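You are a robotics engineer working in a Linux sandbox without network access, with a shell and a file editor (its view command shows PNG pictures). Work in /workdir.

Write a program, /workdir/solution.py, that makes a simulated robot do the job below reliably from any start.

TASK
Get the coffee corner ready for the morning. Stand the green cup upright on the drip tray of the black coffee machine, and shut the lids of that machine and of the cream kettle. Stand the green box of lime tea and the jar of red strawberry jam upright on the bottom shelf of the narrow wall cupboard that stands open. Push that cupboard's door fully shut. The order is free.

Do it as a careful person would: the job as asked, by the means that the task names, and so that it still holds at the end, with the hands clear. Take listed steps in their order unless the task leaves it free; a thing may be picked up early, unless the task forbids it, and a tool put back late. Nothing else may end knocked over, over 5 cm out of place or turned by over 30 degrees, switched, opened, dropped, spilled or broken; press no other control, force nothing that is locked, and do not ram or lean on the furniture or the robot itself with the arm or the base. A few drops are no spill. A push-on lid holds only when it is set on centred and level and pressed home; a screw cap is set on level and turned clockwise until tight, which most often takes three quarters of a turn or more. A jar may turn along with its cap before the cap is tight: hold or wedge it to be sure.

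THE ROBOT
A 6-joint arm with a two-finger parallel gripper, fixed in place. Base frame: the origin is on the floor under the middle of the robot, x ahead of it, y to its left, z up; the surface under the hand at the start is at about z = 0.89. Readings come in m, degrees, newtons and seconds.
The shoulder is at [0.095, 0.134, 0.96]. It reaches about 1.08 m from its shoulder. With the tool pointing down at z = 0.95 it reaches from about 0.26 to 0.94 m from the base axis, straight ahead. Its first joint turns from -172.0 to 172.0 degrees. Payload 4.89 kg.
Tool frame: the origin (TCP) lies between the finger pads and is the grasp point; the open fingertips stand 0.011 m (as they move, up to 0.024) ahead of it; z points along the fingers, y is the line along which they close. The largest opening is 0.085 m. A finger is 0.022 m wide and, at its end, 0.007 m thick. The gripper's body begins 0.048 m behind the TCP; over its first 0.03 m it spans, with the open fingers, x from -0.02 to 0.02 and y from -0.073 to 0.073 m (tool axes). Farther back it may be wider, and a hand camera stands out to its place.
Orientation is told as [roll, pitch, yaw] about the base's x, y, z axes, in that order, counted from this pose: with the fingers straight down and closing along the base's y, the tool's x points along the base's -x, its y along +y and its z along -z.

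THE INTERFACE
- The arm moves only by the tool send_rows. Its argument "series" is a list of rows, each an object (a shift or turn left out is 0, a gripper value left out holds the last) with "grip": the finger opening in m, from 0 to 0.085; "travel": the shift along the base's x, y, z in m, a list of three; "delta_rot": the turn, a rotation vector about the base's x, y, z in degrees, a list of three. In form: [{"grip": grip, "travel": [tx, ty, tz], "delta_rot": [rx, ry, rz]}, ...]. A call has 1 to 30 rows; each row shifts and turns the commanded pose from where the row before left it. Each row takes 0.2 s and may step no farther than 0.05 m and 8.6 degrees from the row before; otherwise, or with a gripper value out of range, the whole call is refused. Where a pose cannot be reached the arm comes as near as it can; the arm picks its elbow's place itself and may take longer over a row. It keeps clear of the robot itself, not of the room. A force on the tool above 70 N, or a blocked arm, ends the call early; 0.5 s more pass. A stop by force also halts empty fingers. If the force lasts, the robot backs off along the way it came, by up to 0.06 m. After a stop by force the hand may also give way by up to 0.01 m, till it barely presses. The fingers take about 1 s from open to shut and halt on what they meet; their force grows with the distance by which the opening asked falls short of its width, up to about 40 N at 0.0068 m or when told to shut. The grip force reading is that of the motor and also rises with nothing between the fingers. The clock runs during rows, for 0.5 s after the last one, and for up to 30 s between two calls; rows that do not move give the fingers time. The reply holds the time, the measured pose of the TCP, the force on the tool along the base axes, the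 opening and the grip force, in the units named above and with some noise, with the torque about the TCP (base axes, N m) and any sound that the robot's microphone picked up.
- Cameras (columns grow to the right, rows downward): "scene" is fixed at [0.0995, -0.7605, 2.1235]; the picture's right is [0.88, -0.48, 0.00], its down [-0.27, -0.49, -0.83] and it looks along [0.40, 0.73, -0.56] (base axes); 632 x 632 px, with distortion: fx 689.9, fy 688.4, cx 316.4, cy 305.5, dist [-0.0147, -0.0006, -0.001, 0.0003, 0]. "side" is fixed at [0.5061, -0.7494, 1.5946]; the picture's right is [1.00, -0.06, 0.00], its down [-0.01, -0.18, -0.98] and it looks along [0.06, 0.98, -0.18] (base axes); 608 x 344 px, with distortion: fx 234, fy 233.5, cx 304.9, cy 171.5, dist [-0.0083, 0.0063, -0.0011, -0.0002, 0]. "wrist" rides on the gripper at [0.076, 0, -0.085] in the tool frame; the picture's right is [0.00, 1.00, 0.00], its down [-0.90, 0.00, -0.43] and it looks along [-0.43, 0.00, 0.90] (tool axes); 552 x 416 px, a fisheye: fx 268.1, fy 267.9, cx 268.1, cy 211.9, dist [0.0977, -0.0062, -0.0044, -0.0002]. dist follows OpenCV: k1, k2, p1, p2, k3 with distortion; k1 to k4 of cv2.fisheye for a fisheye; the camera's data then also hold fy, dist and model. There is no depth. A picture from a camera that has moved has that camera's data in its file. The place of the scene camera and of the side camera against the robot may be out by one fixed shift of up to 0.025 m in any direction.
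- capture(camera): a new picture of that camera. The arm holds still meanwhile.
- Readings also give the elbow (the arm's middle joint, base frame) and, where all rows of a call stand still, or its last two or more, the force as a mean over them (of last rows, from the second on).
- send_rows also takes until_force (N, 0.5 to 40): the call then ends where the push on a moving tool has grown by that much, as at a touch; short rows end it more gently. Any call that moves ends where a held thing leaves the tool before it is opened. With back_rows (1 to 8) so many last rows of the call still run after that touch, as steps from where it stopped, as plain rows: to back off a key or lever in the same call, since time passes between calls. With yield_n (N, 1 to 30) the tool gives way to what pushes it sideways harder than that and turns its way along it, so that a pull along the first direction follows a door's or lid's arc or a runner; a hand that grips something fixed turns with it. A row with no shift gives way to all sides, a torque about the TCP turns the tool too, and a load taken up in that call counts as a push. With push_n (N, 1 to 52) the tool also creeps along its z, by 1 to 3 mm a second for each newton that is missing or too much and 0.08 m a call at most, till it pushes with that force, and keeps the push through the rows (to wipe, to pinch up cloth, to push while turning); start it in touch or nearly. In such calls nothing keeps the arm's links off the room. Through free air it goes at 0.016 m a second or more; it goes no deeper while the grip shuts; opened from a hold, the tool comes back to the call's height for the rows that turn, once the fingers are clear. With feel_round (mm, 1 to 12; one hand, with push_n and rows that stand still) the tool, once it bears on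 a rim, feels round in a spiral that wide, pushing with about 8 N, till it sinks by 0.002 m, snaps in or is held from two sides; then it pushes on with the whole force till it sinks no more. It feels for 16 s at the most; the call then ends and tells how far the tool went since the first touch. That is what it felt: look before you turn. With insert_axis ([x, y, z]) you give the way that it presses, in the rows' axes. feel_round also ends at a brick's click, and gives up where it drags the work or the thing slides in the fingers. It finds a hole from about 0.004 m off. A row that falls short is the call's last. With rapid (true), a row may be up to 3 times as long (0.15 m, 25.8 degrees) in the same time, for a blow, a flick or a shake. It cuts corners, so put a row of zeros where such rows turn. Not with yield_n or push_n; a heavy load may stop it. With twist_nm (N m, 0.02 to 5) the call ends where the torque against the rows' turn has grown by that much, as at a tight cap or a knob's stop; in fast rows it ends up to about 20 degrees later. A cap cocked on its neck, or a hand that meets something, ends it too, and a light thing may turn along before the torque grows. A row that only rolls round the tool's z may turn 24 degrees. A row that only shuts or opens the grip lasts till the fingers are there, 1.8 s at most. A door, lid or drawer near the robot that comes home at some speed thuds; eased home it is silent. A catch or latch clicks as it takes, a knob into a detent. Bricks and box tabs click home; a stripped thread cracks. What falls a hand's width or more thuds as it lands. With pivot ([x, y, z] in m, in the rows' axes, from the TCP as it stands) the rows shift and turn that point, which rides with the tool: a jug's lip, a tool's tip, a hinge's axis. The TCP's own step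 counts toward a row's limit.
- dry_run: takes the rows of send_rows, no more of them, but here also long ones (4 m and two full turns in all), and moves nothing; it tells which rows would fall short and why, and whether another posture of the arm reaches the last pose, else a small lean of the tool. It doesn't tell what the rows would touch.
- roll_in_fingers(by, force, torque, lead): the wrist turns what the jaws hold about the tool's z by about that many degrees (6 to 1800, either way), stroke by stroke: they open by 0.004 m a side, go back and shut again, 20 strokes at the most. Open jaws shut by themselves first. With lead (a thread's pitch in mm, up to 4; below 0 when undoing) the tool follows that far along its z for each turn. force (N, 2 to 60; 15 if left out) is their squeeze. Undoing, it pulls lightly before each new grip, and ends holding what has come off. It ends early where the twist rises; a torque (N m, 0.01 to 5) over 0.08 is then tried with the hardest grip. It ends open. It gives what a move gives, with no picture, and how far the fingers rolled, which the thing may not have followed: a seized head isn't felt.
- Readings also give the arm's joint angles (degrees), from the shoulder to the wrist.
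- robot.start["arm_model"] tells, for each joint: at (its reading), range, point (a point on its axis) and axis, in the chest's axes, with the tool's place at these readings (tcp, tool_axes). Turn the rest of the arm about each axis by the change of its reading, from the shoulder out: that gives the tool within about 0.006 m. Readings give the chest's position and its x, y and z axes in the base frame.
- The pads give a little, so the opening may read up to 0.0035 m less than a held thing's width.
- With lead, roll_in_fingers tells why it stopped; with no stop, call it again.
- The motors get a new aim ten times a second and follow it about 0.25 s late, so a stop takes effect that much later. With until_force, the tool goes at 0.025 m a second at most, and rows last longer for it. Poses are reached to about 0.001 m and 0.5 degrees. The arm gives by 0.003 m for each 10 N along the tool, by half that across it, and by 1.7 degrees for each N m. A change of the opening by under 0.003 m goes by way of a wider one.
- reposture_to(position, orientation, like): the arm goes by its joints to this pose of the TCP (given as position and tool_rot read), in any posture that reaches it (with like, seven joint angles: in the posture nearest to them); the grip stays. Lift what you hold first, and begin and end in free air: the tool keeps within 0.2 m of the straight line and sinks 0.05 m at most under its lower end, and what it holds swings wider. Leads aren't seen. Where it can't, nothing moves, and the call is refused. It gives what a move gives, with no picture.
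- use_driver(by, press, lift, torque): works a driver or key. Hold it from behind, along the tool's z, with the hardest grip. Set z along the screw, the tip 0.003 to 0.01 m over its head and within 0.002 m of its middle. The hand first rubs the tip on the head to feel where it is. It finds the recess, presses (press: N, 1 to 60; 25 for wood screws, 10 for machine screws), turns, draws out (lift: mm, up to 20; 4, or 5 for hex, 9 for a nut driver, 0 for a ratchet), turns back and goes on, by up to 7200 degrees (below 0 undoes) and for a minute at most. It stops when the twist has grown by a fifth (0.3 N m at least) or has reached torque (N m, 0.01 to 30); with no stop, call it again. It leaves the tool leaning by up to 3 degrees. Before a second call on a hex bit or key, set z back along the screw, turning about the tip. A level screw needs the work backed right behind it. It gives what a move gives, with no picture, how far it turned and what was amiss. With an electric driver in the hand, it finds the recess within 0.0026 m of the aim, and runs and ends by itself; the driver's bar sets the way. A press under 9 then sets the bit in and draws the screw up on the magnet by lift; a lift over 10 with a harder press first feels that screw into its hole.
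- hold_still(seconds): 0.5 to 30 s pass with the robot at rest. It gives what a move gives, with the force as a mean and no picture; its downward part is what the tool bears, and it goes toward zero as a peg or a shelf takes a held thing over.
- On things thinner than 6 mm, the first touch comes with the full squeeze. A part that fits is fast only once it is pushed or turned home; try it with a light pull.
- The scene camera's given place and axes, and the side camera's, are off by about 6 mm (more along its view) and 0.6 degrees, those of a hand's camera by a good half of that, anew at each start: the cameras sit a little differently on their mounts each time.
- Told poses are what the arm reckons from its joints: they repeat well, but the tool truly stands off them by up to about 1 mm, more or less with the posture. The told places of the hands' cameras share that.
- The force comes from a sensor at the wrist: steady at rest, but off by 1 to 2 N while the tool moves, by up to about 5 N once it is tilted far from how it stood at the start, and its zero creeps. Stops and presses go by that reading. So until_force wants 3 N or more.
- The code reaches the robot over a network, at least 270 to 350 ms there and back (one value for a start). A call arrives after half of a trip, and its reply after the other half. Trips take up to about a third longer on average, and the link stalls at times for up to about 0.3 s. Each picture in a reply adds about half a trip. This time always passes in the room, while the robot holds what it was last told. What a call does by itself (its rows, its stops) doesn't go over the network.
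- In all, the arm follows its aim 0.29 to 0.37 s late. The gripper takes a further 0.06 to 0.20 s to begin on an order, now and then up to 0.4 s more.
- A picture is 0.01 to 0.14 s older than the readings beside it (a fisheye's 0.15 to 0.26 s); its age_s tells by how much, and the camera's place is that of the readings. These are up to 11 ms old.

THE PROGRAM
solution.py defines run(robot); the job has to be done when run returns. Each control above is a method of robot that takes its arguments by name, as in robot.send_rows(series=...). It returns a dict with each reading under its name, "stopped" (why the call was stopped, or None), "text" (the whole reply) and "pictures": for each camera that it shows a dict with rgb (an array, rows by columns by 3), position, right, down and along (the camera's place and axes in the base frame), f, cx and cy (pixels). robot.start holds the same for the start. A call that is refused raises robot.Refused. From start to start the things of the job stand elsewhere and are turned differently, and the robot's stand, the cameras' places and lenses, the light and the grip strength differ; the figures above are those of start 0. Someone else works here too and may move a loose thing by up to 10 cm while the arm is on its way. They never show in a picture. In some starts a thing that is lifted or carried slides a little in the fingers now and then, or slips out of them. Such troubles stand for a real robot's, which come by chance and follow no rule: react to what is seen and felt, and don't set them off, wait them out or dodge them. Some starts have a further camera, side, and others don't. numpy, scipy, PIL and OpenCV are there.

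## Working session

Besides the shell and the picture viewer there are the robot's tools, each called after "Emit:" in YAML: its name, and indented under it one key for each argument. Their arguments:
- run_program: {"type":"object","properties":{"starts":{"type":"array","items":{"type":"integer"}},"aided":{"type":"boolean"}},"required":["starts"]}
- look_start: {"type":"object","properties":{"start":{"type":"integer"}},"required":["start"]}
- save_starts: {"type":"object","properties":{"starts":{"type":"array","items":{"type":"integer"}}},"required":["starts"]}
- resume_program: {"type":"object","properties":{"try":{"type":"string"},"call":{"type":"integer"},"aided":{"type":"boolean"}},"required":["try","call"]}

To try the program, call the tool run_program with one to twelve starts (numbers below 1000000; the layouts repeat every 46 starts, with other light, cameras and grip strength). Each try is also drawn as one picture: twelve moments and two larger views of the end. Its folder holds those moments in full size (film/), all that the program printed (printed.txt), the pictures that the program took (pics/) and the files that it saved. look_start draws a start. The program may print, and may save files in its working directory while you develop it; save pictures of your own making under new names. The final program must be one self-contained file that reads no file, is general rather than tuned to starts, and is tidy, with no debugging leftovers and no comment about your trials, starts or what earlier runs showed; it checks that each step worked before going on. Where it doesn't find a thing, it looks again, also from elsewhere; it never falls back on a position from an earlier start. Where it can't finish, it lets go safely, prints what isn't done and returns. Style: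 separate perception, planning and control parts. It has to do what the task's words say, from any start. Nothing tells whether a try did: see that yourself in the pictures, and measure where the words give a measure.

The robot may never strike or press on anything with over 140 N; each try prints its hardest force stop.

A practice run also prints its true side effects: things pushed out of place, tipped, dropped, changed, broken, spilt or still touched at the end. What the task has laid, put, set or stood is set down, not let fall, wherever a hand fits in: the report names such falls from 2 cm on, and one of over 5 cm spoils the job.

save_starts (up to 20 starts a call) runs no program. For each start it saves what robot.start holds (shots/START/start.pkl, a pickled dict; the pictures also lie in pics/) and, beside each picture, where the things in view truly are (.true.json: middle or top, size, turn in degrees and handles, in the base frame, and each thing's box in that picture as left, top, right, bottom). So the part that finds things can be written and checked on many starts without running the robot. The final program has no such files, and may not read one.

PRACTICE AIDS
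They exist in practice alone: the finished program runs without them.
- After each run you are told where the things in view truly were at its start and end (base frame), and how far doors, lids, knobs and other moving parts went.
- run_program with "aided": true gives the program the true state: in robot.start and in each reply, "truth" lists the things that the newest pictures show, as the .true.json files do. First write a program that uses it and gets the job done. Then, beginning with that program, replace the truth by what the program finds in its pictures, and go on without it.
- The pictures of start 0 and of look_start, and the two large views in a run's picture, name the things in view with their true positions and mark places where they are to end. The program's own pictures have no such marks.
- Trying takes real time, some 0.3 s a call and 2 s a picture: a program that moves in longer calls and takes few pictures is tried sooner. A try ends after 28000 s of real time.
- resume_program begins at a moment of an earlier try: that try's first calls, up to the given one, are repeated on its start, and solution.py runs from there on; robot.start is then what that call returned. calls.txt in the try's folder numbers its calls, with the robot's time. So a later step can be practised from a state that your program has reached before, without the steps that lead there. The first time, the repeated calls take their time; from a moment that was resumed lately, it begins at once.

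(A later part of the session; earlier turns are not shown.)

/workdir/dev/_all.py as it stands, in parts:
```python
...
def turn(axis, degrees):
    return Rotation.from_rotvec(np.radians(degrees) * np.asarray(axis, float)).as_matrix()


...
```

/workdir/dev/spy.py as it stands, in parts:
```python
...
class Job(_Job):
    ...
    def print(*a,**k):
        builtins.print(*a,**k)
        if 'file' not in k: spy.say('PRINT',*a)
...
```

```bash
cd /workdir; for r in 006_start4 008_start0 010_start93; do grep -A11 "def grip_gently" runs/$r/solution.py; done; for r in runs/008* runs/010*; do grep -h "grip_gently" $r/calls.log | sed 's/.*o=\([0-9.]*\) g=\([0-9.]*\).*/\1:\2/' | tr '\n' ' '; echo; done; grep -l crack runs/*/calls.log
cat > solution.py <<'E'
import numpy as np
def run(robot):
    def grip(g): return robot.send_rows(series=[{'grip':float(g)}]*2)
    grip(0.05);grip(0.07);r=grip(0.0545);w=r['opening']+r['grip_force']/12000;print('w',w,r['opening'],r['grip_force'])
    for s in (0.4,0.8,1.2,1.6,2.0,2.5,3,3.5,4.5):
        out=[]
        for k in range(1,11):
            grip(0.085)
            r=robot.send_rows(series=[{'grip':w-s/1000,'travel':[0,0,0.0003*(-1)**(i+k*(k-1)//2)]} for i in range(k)])
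            out.append(f"{r['opening']*1000:.1f}:{r['grip_force']:.0f}")
        print(s,*out)
E
```

```text
    def grip_gently(self, width):
        """Closes on a carton step by step, until the squeeze holds it without crushing it."""
        self.grip(width - 0.0015)
        for _ in range(5):
            missing = CARTON_SQUEEZE - self.reading["grip_force"]
            if missing > 2 and self.opening > width - 0.006:
                self.grip(self.asked_opening - missing / PAD_STIFFNESS)

    def glide(self, poses, step=GENTLE_STEP, until_force=None):
        """Moves through the poses with a soft start and end."""
        stopped = self._follow(poses, step, until_force)
        if stopped:
    def grip_gently(self, width):
        """Closes on a carton step by step, until the squeeze holds it without crushing it."""
        self.grip(width)
        for _ in range(8):
            missing = CARTON_SQUEEZE - self.reading["grip_force"]
            if missing > 2 and self.opening > width - 0.009:
                self.grip(self.asked_opening - missing / PAD_STIFFNESS)

    def glide(self, poses, step=GENTLE_STEP, until_force=None):
        """Moves through the poses with a soft start and end."""
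        stopped = self._follow(poses, step, until_force)
        if stopped:
0.0596:2.5 0.0592:11.0 0.0604:7.2 0.06:13.0 
0.0583:0.1 0.0563:1.1 0.0557:10.7 0.0557:11.2 0.0592:0.8 0.0583:10.4 0.0583:11.2 
0.062:9.4 0.0616:11.1 
0.0605:5.5 0.06:9.3 0.06:11.1 
0.0596:5.5 0.0592:12.5 
0.0608:7.8 0.0604:10.0 0.0604:12.9 
0.0596:3.9 0.0592:8.9 0.0592:13.0 
0.0595:3.8 0.0592:8.4 0.0592:9.6 0.0592:10.2 0.0589:12.6 0.0595:3.8 0.0592:7.9 0.0592:9.7 0.0592:12.7 0.0617:8.9 0.0617:9.6 0.0611:12.4 
0.0596:1.8 0.0588:7.7 0.0588:9.7 0.0588:11.9 0.0604:5.7 0.06:9.2 0.06:9.7 0.0596:12.5 
0.0596:2.8 0.0592:8.1 0.0588:11.8 0.0615:8.8 0.0611:11.2 
0.0604:1.1 0.0601:8.3 0.0597:8.3 0.0591:12.0 
0.0602:0.0 0.0602:0.0 0.0589:1.9 0.0579:12.3 
0.0609:1.7 0.0604:5.8 0.06:7.0 0.06:9.7 0.0597:9.8 0.0597:12.6 
0.0608:1.5 0.06:8.2 0.06:8.1 0.0596:11.2 
0.0609:2.5 0.0603:6.3 0.06:9.9 0.06:8.7 0.0597:12.8 
0.062:4.0 0.062:5.9 0.0616:8.8 0.0612:11.2 
0.0612:2.6 0.0604:7.6 0.0604:7.6 0.06:11.2 
0.0605:0.1 0.0597:4.6 0.0593:9.9 0.0593:9.6 0.0589:14.2 0.0605:1.3 0.0601:6.4 0.0597:10.6 0.0597:10.4 0.0593:14.5 
0.0612:4.2 0.0608:8.1 0.0608:8.9 0.0604:12.7 
0.0601:0.2 0.0592:7.7 0.0592:7.1 0.0587:13.1 0.0605:0.0 0.0596:4.5 0.0592:12.2 
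```

Emit:
resume_program:
  try: "012_start154"
  call: 93

```text
start 154: the program ran to its end; ended at 730 s after 183 calls; force stops 0; side effects: lime tea box x111 broken; lime tea box x111 is still touched; picture: runs/017_start154/film.png
truly, at the start (base frame, m): coffee brewer lid middle [0.731, 0.361, 1.251], turned to 75.0 degrees (shut 0.0, open 80.0); kettle lid middle [0.826, 0.195, 1.161], turned to 75.0 degrees (shut 0.0, open 82.0); jam jar middle [0.564, 0.175, 0.937], turned 133.0 degrees; lime tea box middle [0.711, 0.004, 0.95], turned 84.0 degrees; coffee cup middle [0.417, 0.343, 0.929], turned -107.0 degrees; coffee brewer cup tray top [0.63, 0.28, 0.912], turned -51.0 degrees; narrow wall cupboard door middle [0.679, -0.083, 1.828], turned to 90.0 degrees (shut 0.0, open 95.0); coffee brewer cup button middle [0.636, 0.251, 1.13], slid to -0.0 (shut 0.0, open 0.002); coffee brewer power button middle [0.603, 0.292, 1.13], slid to -0.0 (shut 0.0, open 0.002); coffee brewer middle [0.701, 0.338, 1.031], turned -51.0 degrees
truly, at the end (base frame, m): coffee brewer lid middle [0.675, 0.317, 1.192], turned to -0.0 degrees (shut 0.0, open 80.0); kettle lid middle [0.861, 0.22, 1.105], turned to -0.0 degrees (shut 0.0, open 82.0); lime tea box middle [0.711, 0.004, 0.95], turned 84.0 degrees; coffee cup middle [0.646, 0.273, 0.951], turned -18.0 degrees; coffee brewer cup tray top [0.63, 0.28, 0.912], turned -51.0 degrees; narrow wall cupboard door middle [0.679, -0.083, 1.828], turned to 90.0 degrees (shut 0.0, open 95.0); kettle middle [0.837, 0.204, 1.004], turned -145.0 degrees; kettle switch middle [0.762, 0.27, 0.928], turned to 0.0 degrees (shut 0.0, open 14.0); kettle base middle [0.863, 0.222, 0.901], turned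 -145.0 degrees; coffee brewer middle [0.701, 0.338, 1.031], turned -51.0 degrees; kettle base cord middle [0.96, 0.274, 0.947]; oven mode dial middle [0.722, -0.243, 0.704], turned to 0.0 degrees (shut 0.0, open 270.0); brewer water tank middle [0.778, 0.4, 1.012], turned -51.0 degrees; kettle base plug middle [1.001, 0.315, 1.135], turned -45.0 degrees
truly, parts that move: coffee brewer lid turns from 0 (shut) to 80 (open) degrees: 75 at the start, -0 to 75 on the way, -0 at the end; kettle lid turns from 0 (shut) to 82 (open) degrees: 75 at the start, -0 to 75 on the way, -0 at the end; narrow wall cupboard door turns from 0 (shut) to 95 (open) degrees: 90 at the start, 90 to 90 on the way, 90 at the end; coffee brewer cup button slides from 0 (shut) to 2 (open) mm: -0 at the start, -0 to -0 on the way, -0 at the end; coffee brewer power button slides from 0 (shut) to 2 (open) mm: -0 at the start, -0 to -0 on the way, -0 at the end; kettle switch turns from 0 (shut) to 14 (open) degrees: 0 at the start, 0 to 0 on the way, 0 at the end; oven mode dial turns from 0 (shut) to 270 (open) degrees: 0 at the start, 0 to 0 on the way, 0 at the end
w 0.0543 0.0543 0.0
0.4 54.3:1 54.3:1 54.3:0 54.3:0 54.3:0 54.3:0 54.3:0 54.3:0 54.3:1 54.3:1
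0.8 54.0:3 54.3:1 54.0:3 54.3:1 54.0:3 54.3:1 54.0:3 54.3:1 54.0:3 54.3:1
1.2 53.7:0 53.1:0 53.1:0 53.1:0 53.1:0 53.1:0 53.1:0 53.1:0 53.1:1 53.1:0
1.6 53.1:0 53.1:0 53.1:0 53.1:0 53.1:1 53.1:0 53.1:0 53.1:0 53.1:0 53.1:0
2.0 53.1:3 53.1:1 53.1:3 53.1:1 53.1:3 53.1:1 53.1:3 53.1:1 53.1:2 53.1:0
2.5 51.6:0 52.5:0 52.5:0 52.5:0 52.5:0 52.5:0 52.5:0 52.5:0 52.5:0 52.5:0
3 51.6:1 51.6:1 51.6:1 51.6:1 51.6:0 51.6:0 51.6:1 51.6:1 51.6:1 51.6:0
3.5 51.6:1 51.6:1 51.6:1 51.6:1 51.6:1 51.6:1 51.6:1 51.6:1 51.6:1 51.6:1
4.5 51.3:4 51.3:4 51.3:5 51.3:4 50.4:1 50.4:1 50.4:0 50.4:0 50.4:0 50.4:1
```

```bash
cd /workdir; grep -B1 "pick_up>grip" runs/012_start154/calls.log | head -3 | cut -c1-150; grep -B1 "grip_gently" runs/008_start48/calls.log | cut -c1-200 | head -5; grep -B1 "grip_gently" runs/010_start95/calls.log | cut -c1-200 | head -5
cat > solution.py <<'E'
import numpy as np
def run(robot):
    def grip(g): return robot.send_rows(series=[{'grip':float(g)}]*2)
    grip(0)
    for g in (0.064,0.066,0.067):
        grip(0.085);r=grip(g);print(g,r['opening'],r['grip_force'])
    w=r['opening']+r['grip_force']/25000;print('w',w);grip(0.085)
    for s in (0.4,0.8,1.2,1.6,2.0,2.5,3,3.5,4.5):
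        out=[]
        for k in (0,0,1,1,2,2,3,4,5,6,8):
            r=robot.send_rows(series=[{'grip':w-s/1000,'travel':[0,0,0.002]}]+[{'travel':[0,0,0]}]*k)
            out.append(f"{r['opening']*1000:.1f}:{r['grip_force']:<2.0f}")
            robot.send_rows(series=[{'grip':0.085},{'travel':[0,0,-0.002]}])
        print(f'{s:.1f}',*out)
E
```

```text
  #47 171.6 pick_up>approach 7r K=[-0.278 -0.101  0.955] h45 p30 F=[0.9, 1.8, 3.8] o=0.0852 g=0.0  
  #48 173.6 pick_up>grip 2r K=[-0.278 -0.101  0.955] h45 p30 F=[-0.7, 1.6, 7.4] o=0.0711 g=42.6  
--
  #92 264.9 pick_up>approach 7r K=[-0.056 -0.11   0.986] h-49 p90 F=[-0.9, 0.4, 0.4] o=0.0847 g=0.2  
  #93 267.3 pick_up>grip_gently>grip 2r K=[-0.056 -0.11   0.986] h-49 p90 F=[-0.8, 0.5, -0.3] o=0.0583 g=0.1 STOP stopped in row 2: the held thing left the tool 
  #94 269.2 pick_up>grip_gently>grip 2r K=[-0.056 -0.11   0.986] h-49 p90 F=[-0.4, 0.5, 0.0] o=0.0563 g=1.1  
  #95 270.7 pick_up>grip_gently>grip 2r K=[-0.056 -0.11   0.987] h-49 p90 F=[-0.1, 1.0, -0.1] o=0.0557 g=10.7  
  #96 272.0 pick_up>grip_gently>grip 2r K=[-0.056 -0.11   0.987] h-49 p90 F=[0.2, 1.1, -0.7] o=0.0557 g=11.2  
  #47 163.2 pick_up>approach 7r K=[-0.103 -0.275  0.972] h16 p24 F=[0.9, 1.5, 1.7] o=0.0848 g=0.0  
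  #48 165.0 pick_up>grip_gently>grip 2r K=[-0.103 -0.275  0.972] h16 p24 F=[1.0, 1.4, 1.8] o=0.0612 g=2.6  
  #49 166.7 pick_up>grip_gently>grip 2r K=[-0.103 -0.275  0.972] h16 p24 F=[0.7, 1.5, 1.3] o=0.0604 g=7.6  
  #50 168.0 pick_up>grip_gently>grip 2r K=[-0.103 -0.275  0.972] h16 p24 F=[0.9, 1.2, 1.5] o=0.0604 g=7.6  
  #51 169.4 pick_up>grip_gently>grip 2r K=[-0.103 -0.275  0.973] h16 p24 F=[0.3, 1.2, 1.4] o=0.06 g=11.2  
```

Emit:
resume_program:
  try: "012_start154"
  call: 47

```text
start 154: the program ran to its end; ended at 574 s after 206 calls; force stops 0; side effects: none; picture: runs/018_start154/film.png
truly, at the start (base frame, m): coffee brewer lid middle [0.731, 0.361, 1.251], turned to 75.0 degrees (shut 0.0, open 80.0); kettle lid middle [0.826, 0.195, 1.161], turned to 75.0 degrees (shut 0.0, open 82.0); jam jar middle [0.564, 0.175, 0.937], turned 133.0 degrees; lime tea box middle [0.711, 0.004, 0.95], turned 84.0 degrees; coffee cup middle [0.417, 0.343, 0.929], turned -107.0 degrees; coffee brewer cup tray top [0.63, 0.28, 0.912], turned -51.0 degrees; narrow wall cupboard door middle [0.679, -0.083, 1.828], turned to 90.0 degrees (shut 0.0, open 95.0); coffee brewer cup button middle [0.636, 0.251, 1.13], slid to -0.0 (shut 0.0, open 0.002); coffee brewer power button middle [0.603, 0.292, 1.13], slid to -0.0 (shut 0.0, open 0.002); coffee brewer middle [0.701, 0.338, 1.031], turned -51.0 degrees
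truly, at the end (base frame, m): coffee brewer lid middle [0.675, 0.317, 1.192], turned to -0.0 degrees (shut 0.0, open 80.0); kettle lid middle [0.861, 0.22, 1.105], turned to -0.0 degrees (shut 0.0, open 82.0); jam jar middle [0.577, 0.175, 0.937], turned 140.0 degrees; lime tea box middle [0.711, 0.004, 0.95], turned 84.0 degrees; coffee cup middle [0.417, 0.343, 0.929], turned -107.0 degrees; coffee brewer cup tray top [0.63, 0.28, 0.912], turned -51.0 degrees; narrow wall cupboard door middle [0.679, -0.083, 1.828], turned to 90.0 degrees (shut 0.0, open 95.0); coffee brewer cup button middle [0.636, 0.251, 1.13], slid to -0.0 (shut 0.0, open 0.002); coffee brewer power button middle [0.603, 0.292, 1.13], slid to -0.0 (shut 0.0, open 0.002); coffee brewer middle [0.701, 0.338, 1.031], turned -51.0 degrees; kettle switch middle [0.762, 0.27, 0.928], turned to 0.0 degrees (shut 0.0, open 14.0); kettle middle [0.837, 0.204, 1.004], turned -145.0 degrees; dishwasher start button middle [0.314, 0.177, 0.771], slid to -0.0 (shut 0.0, open 0.002); kettle base middle [0.863, 0.222, 0.901], turned -145.0 degrees; brewer water tank middle [0.778, 0.4, 1.012], turned -51.0 degrees; coffee brewer cord middle [0.886, 0.364, 0.947]
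truly, parts that move: coffee brewer lid turns from 0 (shut) to 80 (open) degrees: 75 at the start, -0 to 75 on the way, -0 at the end; kettle lid turns from 0 (shut) to 82 (open) degrees: 75 at the start, -0 to 75 on the way, -0 at the end; narrow wall cupboard door turns from 0 (shut) to 95 (open) degrees: 90 at the start, 90 to 90 on the way, 90 at the end; coffee brewer cup button slides from 0 (shut) to 2 (open) mm: -0 at the start, -0 to -0 on the way, -0 at the end; coffee brewer power button slides from 0 (shut) to 2 (open) mm: -0 at the start, -0 to -0 on the way, -0 at the end; dishwasher start button slides from 0 (shut) to 2 (open) mm: -0 at the start, -0 to -0 on the way, -0 at the end; kettle switch turns from 0 (shut) to 14 (open) degrees: 0 at the start, 0 to 0 on the way, 0 at the end
0.064 0.0711 42.8
0.066 0.0711 33.0
0.067 0.0711 29.1
w 0.072264
0.4 72.3:0  72.3:0  72.3:0  72.3:0  72.3:0  72.3:0  72.3:0  72.3:0  72.3:0  72.0:0  72.0:0 
0.8 72.0:0  72.0:0  72.0:0  72.0:0  72.0:0  72.0:0  72.0:0  72.0:0  72.0:0  72.0:0  72.0:0 
1.2 71.1:1  71.1:0  71.1:0  71.1:0  71.1:0  71.1:0  71.1:0  71.1:0  71.1:0  71.1:0  71.1:0 
1.6 71.1:0  71.1:0  71.1:0  71.1:0  71.1:0  71.1:0  71.1:0  71.1:0  71.1:0  71.1:0  71.1:0 
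2.0 71.1:3  71.1:4  71.1:4  71.1:4  71.1:5  71.1:4  71.1:4  71.1:4  71.1:5  71.1:4  71.1:4 
2.5 71.1:9  71.1:9  71.1:4  71.1:4  70.8:4  70.8:4  70.8:1  70.8:1  70.8:1  70.8:2  70.5:1 
3.0 70.5:4  70.5:4  70.5:4  70.5:4  70.5:4  70.5:3  69.9:4  69.9:0  69.9:4  69.9:3  69.9:0 
3.5 69.9:4  69.9:5  69.9:4  69.9:4  69.9:4  69.9:5  69.9:4  69.9:5  69.6:3  69.6:2  69.6:2 
4.5 69.6:13 69.6:12 69.6:12 69.6:13 69.6:12 69.6:13 69.6:12 69.6:13 69.3:8  69.3:9  69.3:9
```

```bash
cd /workdir; cat > solution.py <<'E'
import numpy as np
def run(robot):
    def grip(g): return robot.send_rows(series=[{'grip':float(g)}]*2)
    grip(0.085);last=None
    for g in (0.0562,0.0558,0.0566,0.0554,0.0570,0.055,0.0574,0.0578,0.0582,0.0586,0.059,0.0594,0.0598):
        out=[]
        for k in range(14):
            r=grip(g);out.append(f"{r['opening']*1000:.1f}:{r['grip_force']:<2.0f}")
            if 'crack' in r['text'] or (last and r['opening']<last-0.002): print(g,*out,'CRACK',r['stopped']);return
            last=r['opening'];grip(0.085)
        print(g,*out[:8])
E
```

```text
(no output)
```

Emit:
resume_program:
  try: "012_start154"
  call: 93

```text
start 154: the program ran to its end; ended at 1033 s after 365 calls; force stops 0; side effects: none; picture: runs/019_start154/film.png
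truly, at the start (base frame, m): coffee brewer lid middle [0.731, 0.361, 1.251], turned to 75.0 degrees (shut 0.0, open 80.0); kettle lid middle [0.826, 0.195, 1.161], turned to 75.0 degrees (shut 0.0, open 82.0); jam jar middle [0.564, 0.175, 0.937], turned 133.0 degrees; lime tea box middle [0.711, 0.004, 0.95], turned 84.0 degrees; coffee cup middle [0.417, 0.343, 0.929], turned -107.0 degrees; coffee brewer cup tray top [0.63, 0.28, 0.912], turned -51.0 degrees; narrow wall cupboard door middle [0.679, -0.083, 1.828], turned to 90.0 degrees (shut 0.0, open 95.0); coffee brewer cup button middle [0.636, 0.251, 1.13], slid to -0.0 (shut 0.0, open 0.002); coffee brewer power button middle [0.603, 0.292, 1.13], slid to -0.0 (shut 0.0, open 0.002); coffee brewer middle [0.701, 0.338, 1.031], turned -51.0 degrees
truly, at the end (base frame, m): coffee brewer lid middle [0.675, 0.317, 1.192], turned to -0.0 degrees (shut 0.0, open 80.0); kettle lid middle [0.861, 0.22, 1.105], turned to -0.0 degrees (shut 0.0, open 82.0); lime tea box middle [0.711, 0.004, 0.95], turned 84.0 degrees; coffee cup middle [0.646, 0.273, 0.951], turned -18.0 degrees; coffee brewer cup tray top [0.63, 0.28, 0.912], turned -51.0 degrees; narrow wall cupboard door middle [0.679, -0.083, 1.828], turned to 90.0 degrees (shut 0.0, open 95.0); kettle middle [0.837, 0.204, 1.004], turned -145.0 degrees; kettle switch middle [0.762, 0.27, 0.928], turned to 0.0 degrees (shut 0.0, open 14.0); kettle base middle [0.863, 0.222, 0.901], turned -145.0 degrees; coffee brewer middle [0.701, 0.338, 1.031], turned -51.0 degrees; kettle base cord middle [0.96, 0.274, 0.947]; oven mode dial middle [0.722, -0.243, 0.704], turned to 0.0 degrees (shut 0.0, open 270.0); brewer water tank middle [0.778, 0.4, 1.012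], turned -51.0 degrees; kettle base plug middle [1.001, 0.315, 1.135], turned -45.0 degrees
truly, parts that move: coffee brewer lid turns from 0 (shut) to 80 (open) degrees: 75 at the start, -0 to 75 on the way, -0 at the end; kettle lid turns from 0 (shut) to 82 (open) degrees: 75 at the start, -0 to 75 on the way, -0 at the end; narrow wall cupboard door turns from 0 (shut) to 95 (open) degrees: 90 at the start, 90 to 90 on the way, 90 at the end; coffee brewer cup button slides from 0 (shut) to 2 (open) mm: -0 at the start, -0 to -0 on the way, -0 at the end; coffee brewer power button slides from 0 (shut) to 2 (open) mm: -0 at the start, -0 to -0 on the way, -0 at the end; kettle switch turns from 0 (shut) to 14 (open) degrees: 0 at the start, 0 to 0 on the way, 0 at the end; oven mode dial turns from 0 (shut) to 270 (open) degrees: 0 at the start, 0 to 0 on the way, 0 at the end
0.0562 58.8:15 58.8:16 58.8:15 58.8:15 58.8:16 58.8:15 58.8:15 58.8:15
0.0558 58.8:17 58.8:17 58.8:17 58.8:18 58.8:17 58.8:14 58.8:17 58.8:18
0.0566 58.8:9  58.5:10 58.5:10 58.5:10 58.5:9  58.5:9  58.5:10 58.5:9 
0.0554 58.5:14 58.5:16 58.5:15 57.9:15 57.9:16 58.5:15 57.9:15 57.9:16
0.057 58.5:9  58.8:6  58.8:6  58.8:8  58.8:6  58.5:9  58.8:6  57.9:4 
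0.055 57.3:14 57.6:13 57.3:14 57.3:13 57.3:14 57.3:13 57.3:13 57.3:14
0.0574 57.9:3  58.5:1  57.9:3  58.5:1  57.9:3  58.5:1  57.9:3  58.5:1 
0.0578 58.5:1  58.5:0  58.5:0  58.5:0  58.5:0  58.5:1  58.5:1  58.5:1 
0.0582 58.5:0  58.5:1  58.5:0  58.5:0  58.5:0  58.5:0  58.5:1  58.5:0 
0.0586 58.5:1  58.5:0  58.5:0  58.5:1  58.5:0  58.5:1  58.5:1  58.5:1 
0.059 59.1:0  59.1:0  59.1:0  59.1:0  59.1:0  59.1:0  59.1:0  59.1:0 
0.0594 59.1:0  59.1:0  59.1:0  59.1:0  59.1:0  59.1:0  59.1:0  59.1:0 
0.0598 60.3:0  60.3:0  60.3:0  60.3:0  60.3:0  60.3:0  60.3:0  60.3:0
```

Emit:
resume_program:
  try: "012_start171"
  call: 47

```text
start 171: the program ran to its end; ended at 918 s after 365 calls; force stops 0; side effects: none; picture: runs/020_start171/film.png
truly, at the start (base frame, m): coffee brewer lid middle [0.731, 0.361, 1.251], turned to 75.0 degrees (shut 0.0, open 80.0); kettle lid middle [0.826, 0.195, 1.161], turned to 75.0 degrees (shut 0.0, open 82.0); jam jar middle [0.735, 0.055, 0.937], turned -35.0 degrees; narrow wall cupboard bottom shelf top [0.812, 0.317, 1.497], turned -45.0 degrees; lime tea box middle [0.511, 0.154, 0.95], turned 90.0 degrees; coffee cup middle [0.433, 0.233, 0.929], turned 59.0 degrees; coffee brewer cup tray top [0.63, 0.28, 0.912], turned -51.0 degrees; narrow wall cupboard door middle [0.679, -0.083, 1.828], turned to 90.0 degrees (shut 0.0, open 95.0); coffee brewer cup button middle [0.636, 0.251, 1.13], slid to -0.0 (shut 0.0, open 0.002); coffee brewer power button middle [0.603, 0.292, 1.13], slid to -0.0 (shut 0.0, open 0.002); coffee brewer middle [0.701, 0.338, 1.031], turned -51.0 degrees
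truly, at the end (base frame, m): coffee brewer lid middle [0.675, 0.317, 1.192], turned to -0.0 degrees (shut 0.0, open 80.0); kettle lid middle [0.861, 0.22, 1.105], turned to -0.0 degrees (shut 0.0, open 82.0); jam jar middle [0.735, 0.055, 0.937], turned -35.0 degrees; narrow wall cupboard bottom shelf top [0.812, 0.317, 1.497], turned -45.0 degrees; lime tea box middle [0.511, 0.184, 0.95], turned 90.0 degrees; coffee cup middle [0.433, 0.233, 0.929], turned 59.0 degrees; coffee brewer cup tray top [0.63, 0.28, 0.912], turned -51.0 degrees; narrow wall cupboard door middle [0.679, -0.083, 1.828], turned to 90.0 degrees (shut 0.0, open 95.0); coffee brewer cup button middle [0.636, 0.251, 1.13], slid to -0.0 (shut 0.0, open 0.002); coffee brewer power button middle [0.603, 0.292, 1.13], slid to -0.0 (shut 0.0, open 0.002); coffee brewer middle [0.701, 0.338, 1.031], turned -51.0 degrees; dishwasher start button middle [0.314, 0.177, 0.771], slid to -0.0 (shut 0.0, open 0.002); kettle switch middle [0.762, 0.27, 0.928], turned to 0.0 degrees (shut 0.0, open 14.0); kettle middle [0.837, 0.204, 1.004], turned -145.0 degrees; kettle base middle [0.863, 0.222, 0.901], turned -145.0 degrees; brewer water tank middle [0.778, 0.4, 1.012], turned -51.0 degrees
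truly, parts that move: coffee brewer lid turns from 0 (shut) to 80 (open) degrees: 75 at the start, -0 to 75 on the way, -0 at the end; kettle lid turns from 0 (shut) to 82 (open) degrees: 75 at the start, -0 to 75 on the way, -0 at the end; narrow wall cupboard door turns from 0 (shut) to 95 (open) degrees: 90 at the start, 90 to 90 on the way, 90 at the end; coffee brewer cup button slides from 0 (shut) to 2 (open) mm: -0 at the start, -0 to -0 on the way, -0 at the end; coffee brewer power button slides from 0 (shut) to 2 (open) mm: -0 at the start, -0 to -0 on the way, -0 at the end; dishwasher start button slides from 0 (shut) to 2 (open) mm: -0 at the start, -0 to -0 on the way, -0 at the end; kettle switch turns from 0 (shut) to 14 (open) degrees: 0 at the start, 0 to 0 on the way, 0 at the end
0.0562 60.1:22 60.1:17 59.6:17 59.2:16 59.2:14 58.8:13 58.8:13 58.8:13
0.0558 58.8:14 58.8:14 58.8:14 58.8:14 58.8:14 58.8:14 58.8:13 58.8:14
0.0566 59.2:11 59.2:9  59.2:9  59.2:9  59.2:9  59.2:9  59.2:10 59.2:11
0.0554 58.8:16 58.8:17 58.8:16 58.8:14 58.8:15 58.8:17 58.8:16 58.8:17
0.057 59.2:9  59.2:8  59.2:11 59.2:10 59.2:10 59.2:10 59.2:9  59.2:10
0.055 58.8:17 58.8:17 58.8:19 58.8:18 58.8:19 58.8:18 58.8:19 58.8:18
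0.0574 59.2:8  59.2:6  59.2:7  59.2:6  59.2:7  59.2:6  59.2:8  59.2:8 
0.0578 59.6:4  59.6:5  59.2:6  59.2:7  59.6:5  59.2:8  59.6:5  59.2:8 
0.0582 59.6:4  59.6:4  59.6:3  59.6:4  59.6:4  59.6:4  59.6:4  59.6:4 
0.0586 59.6:4  59.6:4  59.6:4  59.6:4  59.6:4  59.6:4  59.6:4  59.6:4 
0.059 60.1:2  60.1:2  60.1:1  60.1:1  60.1:1  60.1:2  60.1:2  60.1:1 
0.0594 60.1:1  60.1:2  60.1:2  60.1:2  60.1:1  60.1:1  60.1:1  60.1:1 
0.0598 60.5:0  60.5:0  60.5:0  60.5:0  60.5:0  60.5:0  60.5:0  60.5:0
```

```bash
cd /workdir; cat > dev/griptest.py <<'E'
import numpy as np
from scipy.spatial.transform import Rotation as R
def run(robot):
    rng=np.random.default_rng(SEED)
    def grip(g): return robot.send_rows(series=[{'grip':float(g)}]*2)
    def box(r): t=[t for t in r['truth'] if t['name']=='lime tea box'][0];return np.array(t['centre']),t['yaw']
    r=grip(0.085);c0,y0=box(robot.capture(camera='wrist'));p0=np.array(r['position']);R0=R.from_euler('xyz',r['tool_rot'],degrees=True);first=[];ends=[];steps=[]
    for k in range(N):
        c,y=box(r);turn=R.from_euler('z',y-y0,degrees=True)
        p=c+turn.apply(p0-c0)+np.clip(rng.normal(0,0.002,3)-0.5*(c-c0),-0.004,0.004)*(1,1,0.3);rot=R.from_euler('z',0.6*(y-y0)+rng.normal(0,1.3),degrees=True)*R0
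        robot.send_rows(series=[{'travel':list(p-r['position']),'delta_rot':list((rot*R.from_euler('xyz',r['tool_rot'],degrees=True).inv()).as_rotvec(degrees=True))},{'travel':[0,0,0]}])
        g=FIRST;out=[]
        while len(out)<9:
            r=grip(g);out.append((r['opening'],r['grip_force']))
            if 'crack' in r['text'] or (r['opening']<0.0568 and r['grip_force']<8): print('CRACK at',k,out,r['stopped']);k=-1;break
            if r['grip_force']>=11: break
            g-=(13-r['grip_force'])/6000
        if k<0: break
        first.append(out[0][1]);ends.append(out[-1][1]);steps.append(len(out));r=grip(0.085)
    if first: print('n',len(first),'first',np.percentile(first,[0,5,50,95,100]),'end',np.percentile(ends,[0,5,50,95,100]),'steps',np.mean(steps))
E
(echo "SEED,N,FIRST=1,80,0.060"; cat dev/griptest.py) > solution.py
```

```text
(no output)
```

Emit:
resume_program:
  try: "012_start154"
  call: 93
  aided: true

```text
start 154: the program ran to its end; ended at 325 s after 11 calls; force stops 0; side effects: lime tea box x111 broken; picture: runs/021_start154/film.png
truly, at the start (base frame, m): coffee brewer lid middle [0.731, 0.361, 1.251], turned to 75.0 degrees (shut 0.0, open 80.0); kettle lid middle [0.826, 0.195, 1.161], turned to 75.0 degrees (shut 0.0, open 82.0); jam jar middle [0.564, 0.175, 0.937], turned 133.0 degrees; lime tea box middle [0.711, 0.004, 0.95], turned 84.0 degrees; coffee cup middle [0.417, 0.343, 0.929], turned -107.0 degrees; coffee brewer cup tray top [0.63, 0.28, 0.912], turned -51.0 degrees; narrow wall cupboard door middle [0.679, -0.083, 1.828], turned to 90.0 degrees (shut 0.0, open 95.0); coffee brewer cup button middle [0.636, 0.251, 1.13], slid to -0.0 (shut 0.0, open 0.002); coffee brewer power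 button middle [0.603, 0.292, 1.13], slid to -0.0 (shut 0.0, open 0.002); coffee brewer middle [0.701, 0.338, 1.031], turned -51.0 degrees
truly, at the end (base frame, m): coffee brewer lid middle [0.675, 0.317, 1.192], turned to -0.0 degrees (shut 0.0, open 80.0); kettle lid middle [0.861, 0.22, 1.105], turned to -0.0 degrees (shut 0.0, open 82.0); lime tea box middle [0.713, 0.004, 0.95], turned 84.0 degrees; coffee cup middle [0.646, 0.273, 0.951], turned -18.0 degrees; coffee brewer cup tray top [0.63, 0.28, 0.912], turned -51.0 degrees; narrow wall cupboard door middle [0.679, -0.083, 1.828], turned to 90.0 degrees (shut 0.0, open 95.0); kettle middle [0.837, 0.204, 1.004], turned -145.0 degrees; kettle switch middle [0.762, 0.27, 0.928], turned to 0.0 degrees (shut 0.0, open 14.0); kettle base middle [0.863, 0.222, 0.901], turned -145.0 degrees; coffee brewer middle [0.701, 0.338, 1.031], turned -51.0 degrees; kettle base cord middle [0.96, 0.274, 0.947]; oven mode dial middle [0.722, -0.243, 0.704], turned to 0.0 degrees (shut 0.0, open 270.0); brewer water tank middle [0.778, 0.4, 1.012], turned -51.0 degrees; kettle base plug middle [1.001, 0.315, 1.135], turned -45.0 degrees
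truly, parts that move: coffee brewer lid turns from 0 (shut) to 80 (open) degrees: 75 at the start, -0 to 75 on the way, -0 at the end; kettle lid turns from 0 (shut) to 82 (open) degrees: 75 at the start, -0 to 75 on the way, -0 at the end; narrow wall cupboard door turns from 0 (shut) to 95 (open) degrees: 90 at the start, 90 to 90 on the way, 90 at the end; coffee brewer cup button slides from 0 (shut) to 2 (open) mm: -0 at the start, -0 to -0 on the way, -0 at the end; coffee brewer power button slides from 0 (shut) to 2 (open) mm: -0 at the start, -0 to -0 on the way, -0 at the end; kettle switch turns from 0 (shut) to 14 (open) degrees: 0 at the start, 0 to 0 on the way, 0 at the end; oven mode dial turns from 0 (shut) to 270 (open) degrees: 0 at the start, 0 to 0 on the way, 0 at the end
CRACK at 1 [(0.0603, 0.1), (0.0633, 0.0)] None
n 1 first [0. 0. 0. 0. 0.] end [13.6 13.6 13.6 13.6 13.6] steps 4.0
```

Emit:
resume_program:
  try: "012_start171"
  call: 47
  aided: true

```text
start 171: the program ran to its end; ended at 976 s after 462 calls; force stops 0; side effects: none; picture: runs/022_start171/film.png
truly, at the start (base frame, m): coffee brewer lid middle [0.731, 0.361, 1.251], turned to 75.0 degrees (shut 0.0, open 80.0); kettle lid middle [0.826, 0.195, 1.161], turned to 75.0 degrees (shut 0.0, open 82.0); jam jar middle [0.735, 0.055, 0.937], turned -35.0 degrees; narrow wall cupboard bottom shelf top [0.812, 0.317, 1.497], turned -45.0 degrees; lime tea box middle [0.511, 0.154, 0.95], turned 90.0 degrees; coffee cup middle [0.433, 0.233, 0.929], turned 59.0 degrees; coffee brewer cup tray top [0.63, 0.28, 0.912], turned -51.0 degrees; narrow wall cupboard door middle [0.679, -0.083, 1.828], turned to 90.0 degrees (shut 0.0, open 95.0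); coffee brewer cup button middle [0.636, 0.251, 1.13], slid to -0.0 (shut 0.0, open 0.002); coffee brewer power button middle [0.603, 0.292, 1.13], slid to -0.0 (shut 0.0, open 0.002); coffee brewer middle [0.701, 0.338, 1.031], turned -51.0 degrees
truly, at the end (base frame, m): coffee brewer lid middle [0.675, 0.317, 1.192], turned to -0.0 degrees (shut 0.0, open 80.0); kettle lid middle [0.861, 0.22, 1.105], turned to -0.0 degrees (shut 0.0, open 82.0); jam jar middle [0.735, 0.055, 0.937], turned -35.0 degrees; narrow wall cupboard bottom shelf top [0.812, 0.317, 1.497], turned -45.0 degrees; lime tea box middle [0.505, 0.226, 0.95], turned 93.0 degrees; coffee cup middle [0.428, 0.235, 0.929], turned 55.0 degrees; coffee brewer cup tray top [0.63, 0.28, 0.912], turned -51.0 degrees; narrow wall cupboard door middle [0.679, -0.083, 1.828], turned to 90.0 degrees (shut 0.0, open 95.0); coffee brewer power button middle [0.603, 0.292, 1.13], slid to -0.0 (shut 0.0, open 0.002); coffee brewer cup button middle [0.636, 0.251, 1.13], slid to -0.0 (shut 0.0, open 0.002); coffee brewer middle [0.701, 0.338, 1.031], turned -51.0 degrees; kettle switch middle [0.762, 0.27, 0.928], turned to 0.0 degrees (shut 0.0, open 14.0); dishwasher start button middle [0.314, 0.177, 0.771], slid to -0.0 (shut 0.0, open 0.002); brewer water tank middle [0.778, 0.4, 1.012], turned -51.0 degrees; kettle middle [0.837, 0.204, 1.004], turned -145.0 degrees; kettle base middle [0.863, 0.222, 0.901], turned -145.0 degrees
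truly, parts that move: coffee brewer lid turns from 0 (shut) to 80 (open) degrees: 75 at the start, -0 to 75 on the way, -0 at the end; kettle lid turns from 0 (shut) to 82 (open) degrees: 75 at the start, -0 to 75 on the way, -0 at the end; narrow wall cupboard door turns from 0 (shut) to 95 (open) degrees: 90 at the start, 90 to 90 on the way, 90 at the end; coffee brewer cup button slides from 0 (shut) to 2 (open) mm: -0 at the start, -0 to -0 on the way, -0 at the end; coffee brewer power button slides from 0 (shut) to 2 (open) mm: -0 at the start, -0 to -0 on the way, -0 at the end; dishwasher start button slides from 0 (shut) to 2 (open) mm: -0 at the start, -0 to -0 on the way, -0 at the end; kettle switch turns from 0 (shut) to 14 (open) degrees: 0 at the start, 0 to 0 on the way, 0 at the end
n 80 first [ 0.     0.     0.1    1.605 14.2  ] end [11.1  11.29 12.4  14.23 15.9 ] steps 3.75
```

```bash
cd /workdir; wc -l src/*.py; cat src/e_control.py
```

```text
  153 src/a_head.py
  174 src/b_shapes.py
  112 src/c1_view.py
  164 src/c2_fit.py
   72 src/c3_models.py
  199 src/c4_locate.py
  461 src/d_plan.py
  102 src/e_control.py
  260 src/f_job.py
 1697 total
# ======================================================================================
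# Control
# ======================================================================================

FREE_STEP, LOADED_STEP, GENTLE_STEP, FEELING_STEP = 0.04, 0.026, 0.012, 0.002   # travel per row
ROWS_PER_RUN, SETTLE_ROWS = 23, 2
TOOL_AT_ZERO = np.diag([-1.0, 1.0, -1.0])
CARTON_SQUEEZE, PAD_STIFFNESS = 13.0, 6000.0        # newtons, and newtons per metre


class Arm:
    """Turns ways of poses into rows and keeps the latest readings."""

    def __init__(self, robot):
        self.robot, self.reading, self.asked_opening = robot, robot.start, OPEN

    @property
    def frame(self):
        rotation = Rotation.from_euler("xyz", self.reading["tool_rot"], degrees=True)
        return Frame(self.reading["position"], rotation.as_matrix() @ TOOL_AT_ZERO)

    @property
    def pose(self):
        x, y, z = self.frame.axes.T
        return np.r_[self.frame.origin, bearing(y) - 90, np.degrees(np.arctan2(-z[2], -x[2]))]

    @property
    def opening(self):
        return self.reading["opening"]

    def holds(self, width):
        """Whether something about this wide keeps the fingers apart."""
        return self.opening > self.asked_opening + 0.001 and abs(self.opening - width) < 0.012

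    def grip(self, opening):
        self.asked_opening = float(np.clip(opening, 0, OPEN))
        for _ in range(2):
            if not self._send([{"grip": self.asked_opening}] * 2):
                break

    def grip_gently(self, width):
        """Closes on a carton step by step, until the squeeze holds it without crushing it."""
        self.grip(width)
        for _ in range(8):
            missing = CARTON_SQUEEZE - self.reading["grip_force"]
            if missing > 2 and self.opening > width - 0.009:
                self.grip(self.asked_opening - missing / PAD_STIFFNESS)

    def glide(self, poses, step=GENTLE_STEP, until_force=None):
        """Moves through the poses with a soft start and end."""
        stopped = self._follow(poses, step, until_force)
        if stopped:
            raise Failed(stopped)

    def travel(self, route, step):
        """Moves from corner to corner of a route, halting at each."""
        if route is None:
            raise Failed("no free way for the arm")
        for corner in route[1:]:
            self.glide([corner], step)

    def feel(self, shift, force):
        """Creeps by the shift at most, and tells whether it met something on the way."""
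        return "force" in (self._follow([self.pose + np.r_[shift, 0, 0]], FEELING_STEP, force) or "")

    def _follow(self, poses, step, until_force):
        """Returns why the arm stopped early, or None."""
        corners = np.vstack([unwound(self.pose), poses])
        corners[1:, 3] += unwound(corners[1])[3] - corners[1, 3]
        way = along(corners, 0.003)
        steps = np.abs(np.diff(way, axis=0))
        turn_step = min(7.0, 300 * step)
        rows = np.max([norm(steps[:, :3]) / step, norm(steps[:, 3:]) / turn_step,
                       np.abs(wrap(np.diff(solve_arm(way)[0], axis=0))).max(1) / (1.4 * turn_step)], 0)
        clock = np.r_[0, np.cumsum(rows)]
        marks = np.linspace(0, clock[-1], int(clock[-1] / ROWS_PER_RUN) + 2)
        for begin, end in zip(marks, marks[1:]):
            speeds = np.convolve(np.ones(int(end - begin) + 1), np.ones(4 if step > GENTLE_STEP else 2))
            ticks = begin + (end - begin) * np.cumsum(speeds) / speeds.sum()
            targets = np.array([np.interp(ticks, clock, column) for column in way.T]).T
            stopped = self._run([tool_frame(pose) for pose in targets], until_force)
            if stopped:
                return stopped
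        return None

    def _run(self, frames, until_force):
        rows, last = [], self.frame
        for frame in frames + frames[-1:] * SETTLE_ROWS:
            rotation = Rotation.from_matrix(frame.axes @ last.axes.T).as_rotvec(degrees=True)
            rows.append({"travel": (frame.origin - last.origin).tolist(), "delta_rot": rotation.tolist()})
            last = frame
        stopped = self._send(rows, **({"until_force": until_force} if until_force else {}))
        return stopped or ("the arm fell short" if norm(self.frame.origin - last.origin) > 0.012 else None)

    def _send(self, rows, **options):
        try:
            self.reading = self.robot.send_rows(series=rows, **options)
        except self.robot.Refused as refusal:
            raise Failed(f"a move was refused: {refusal}") from refusal
        return self.reading["stopped"]
```

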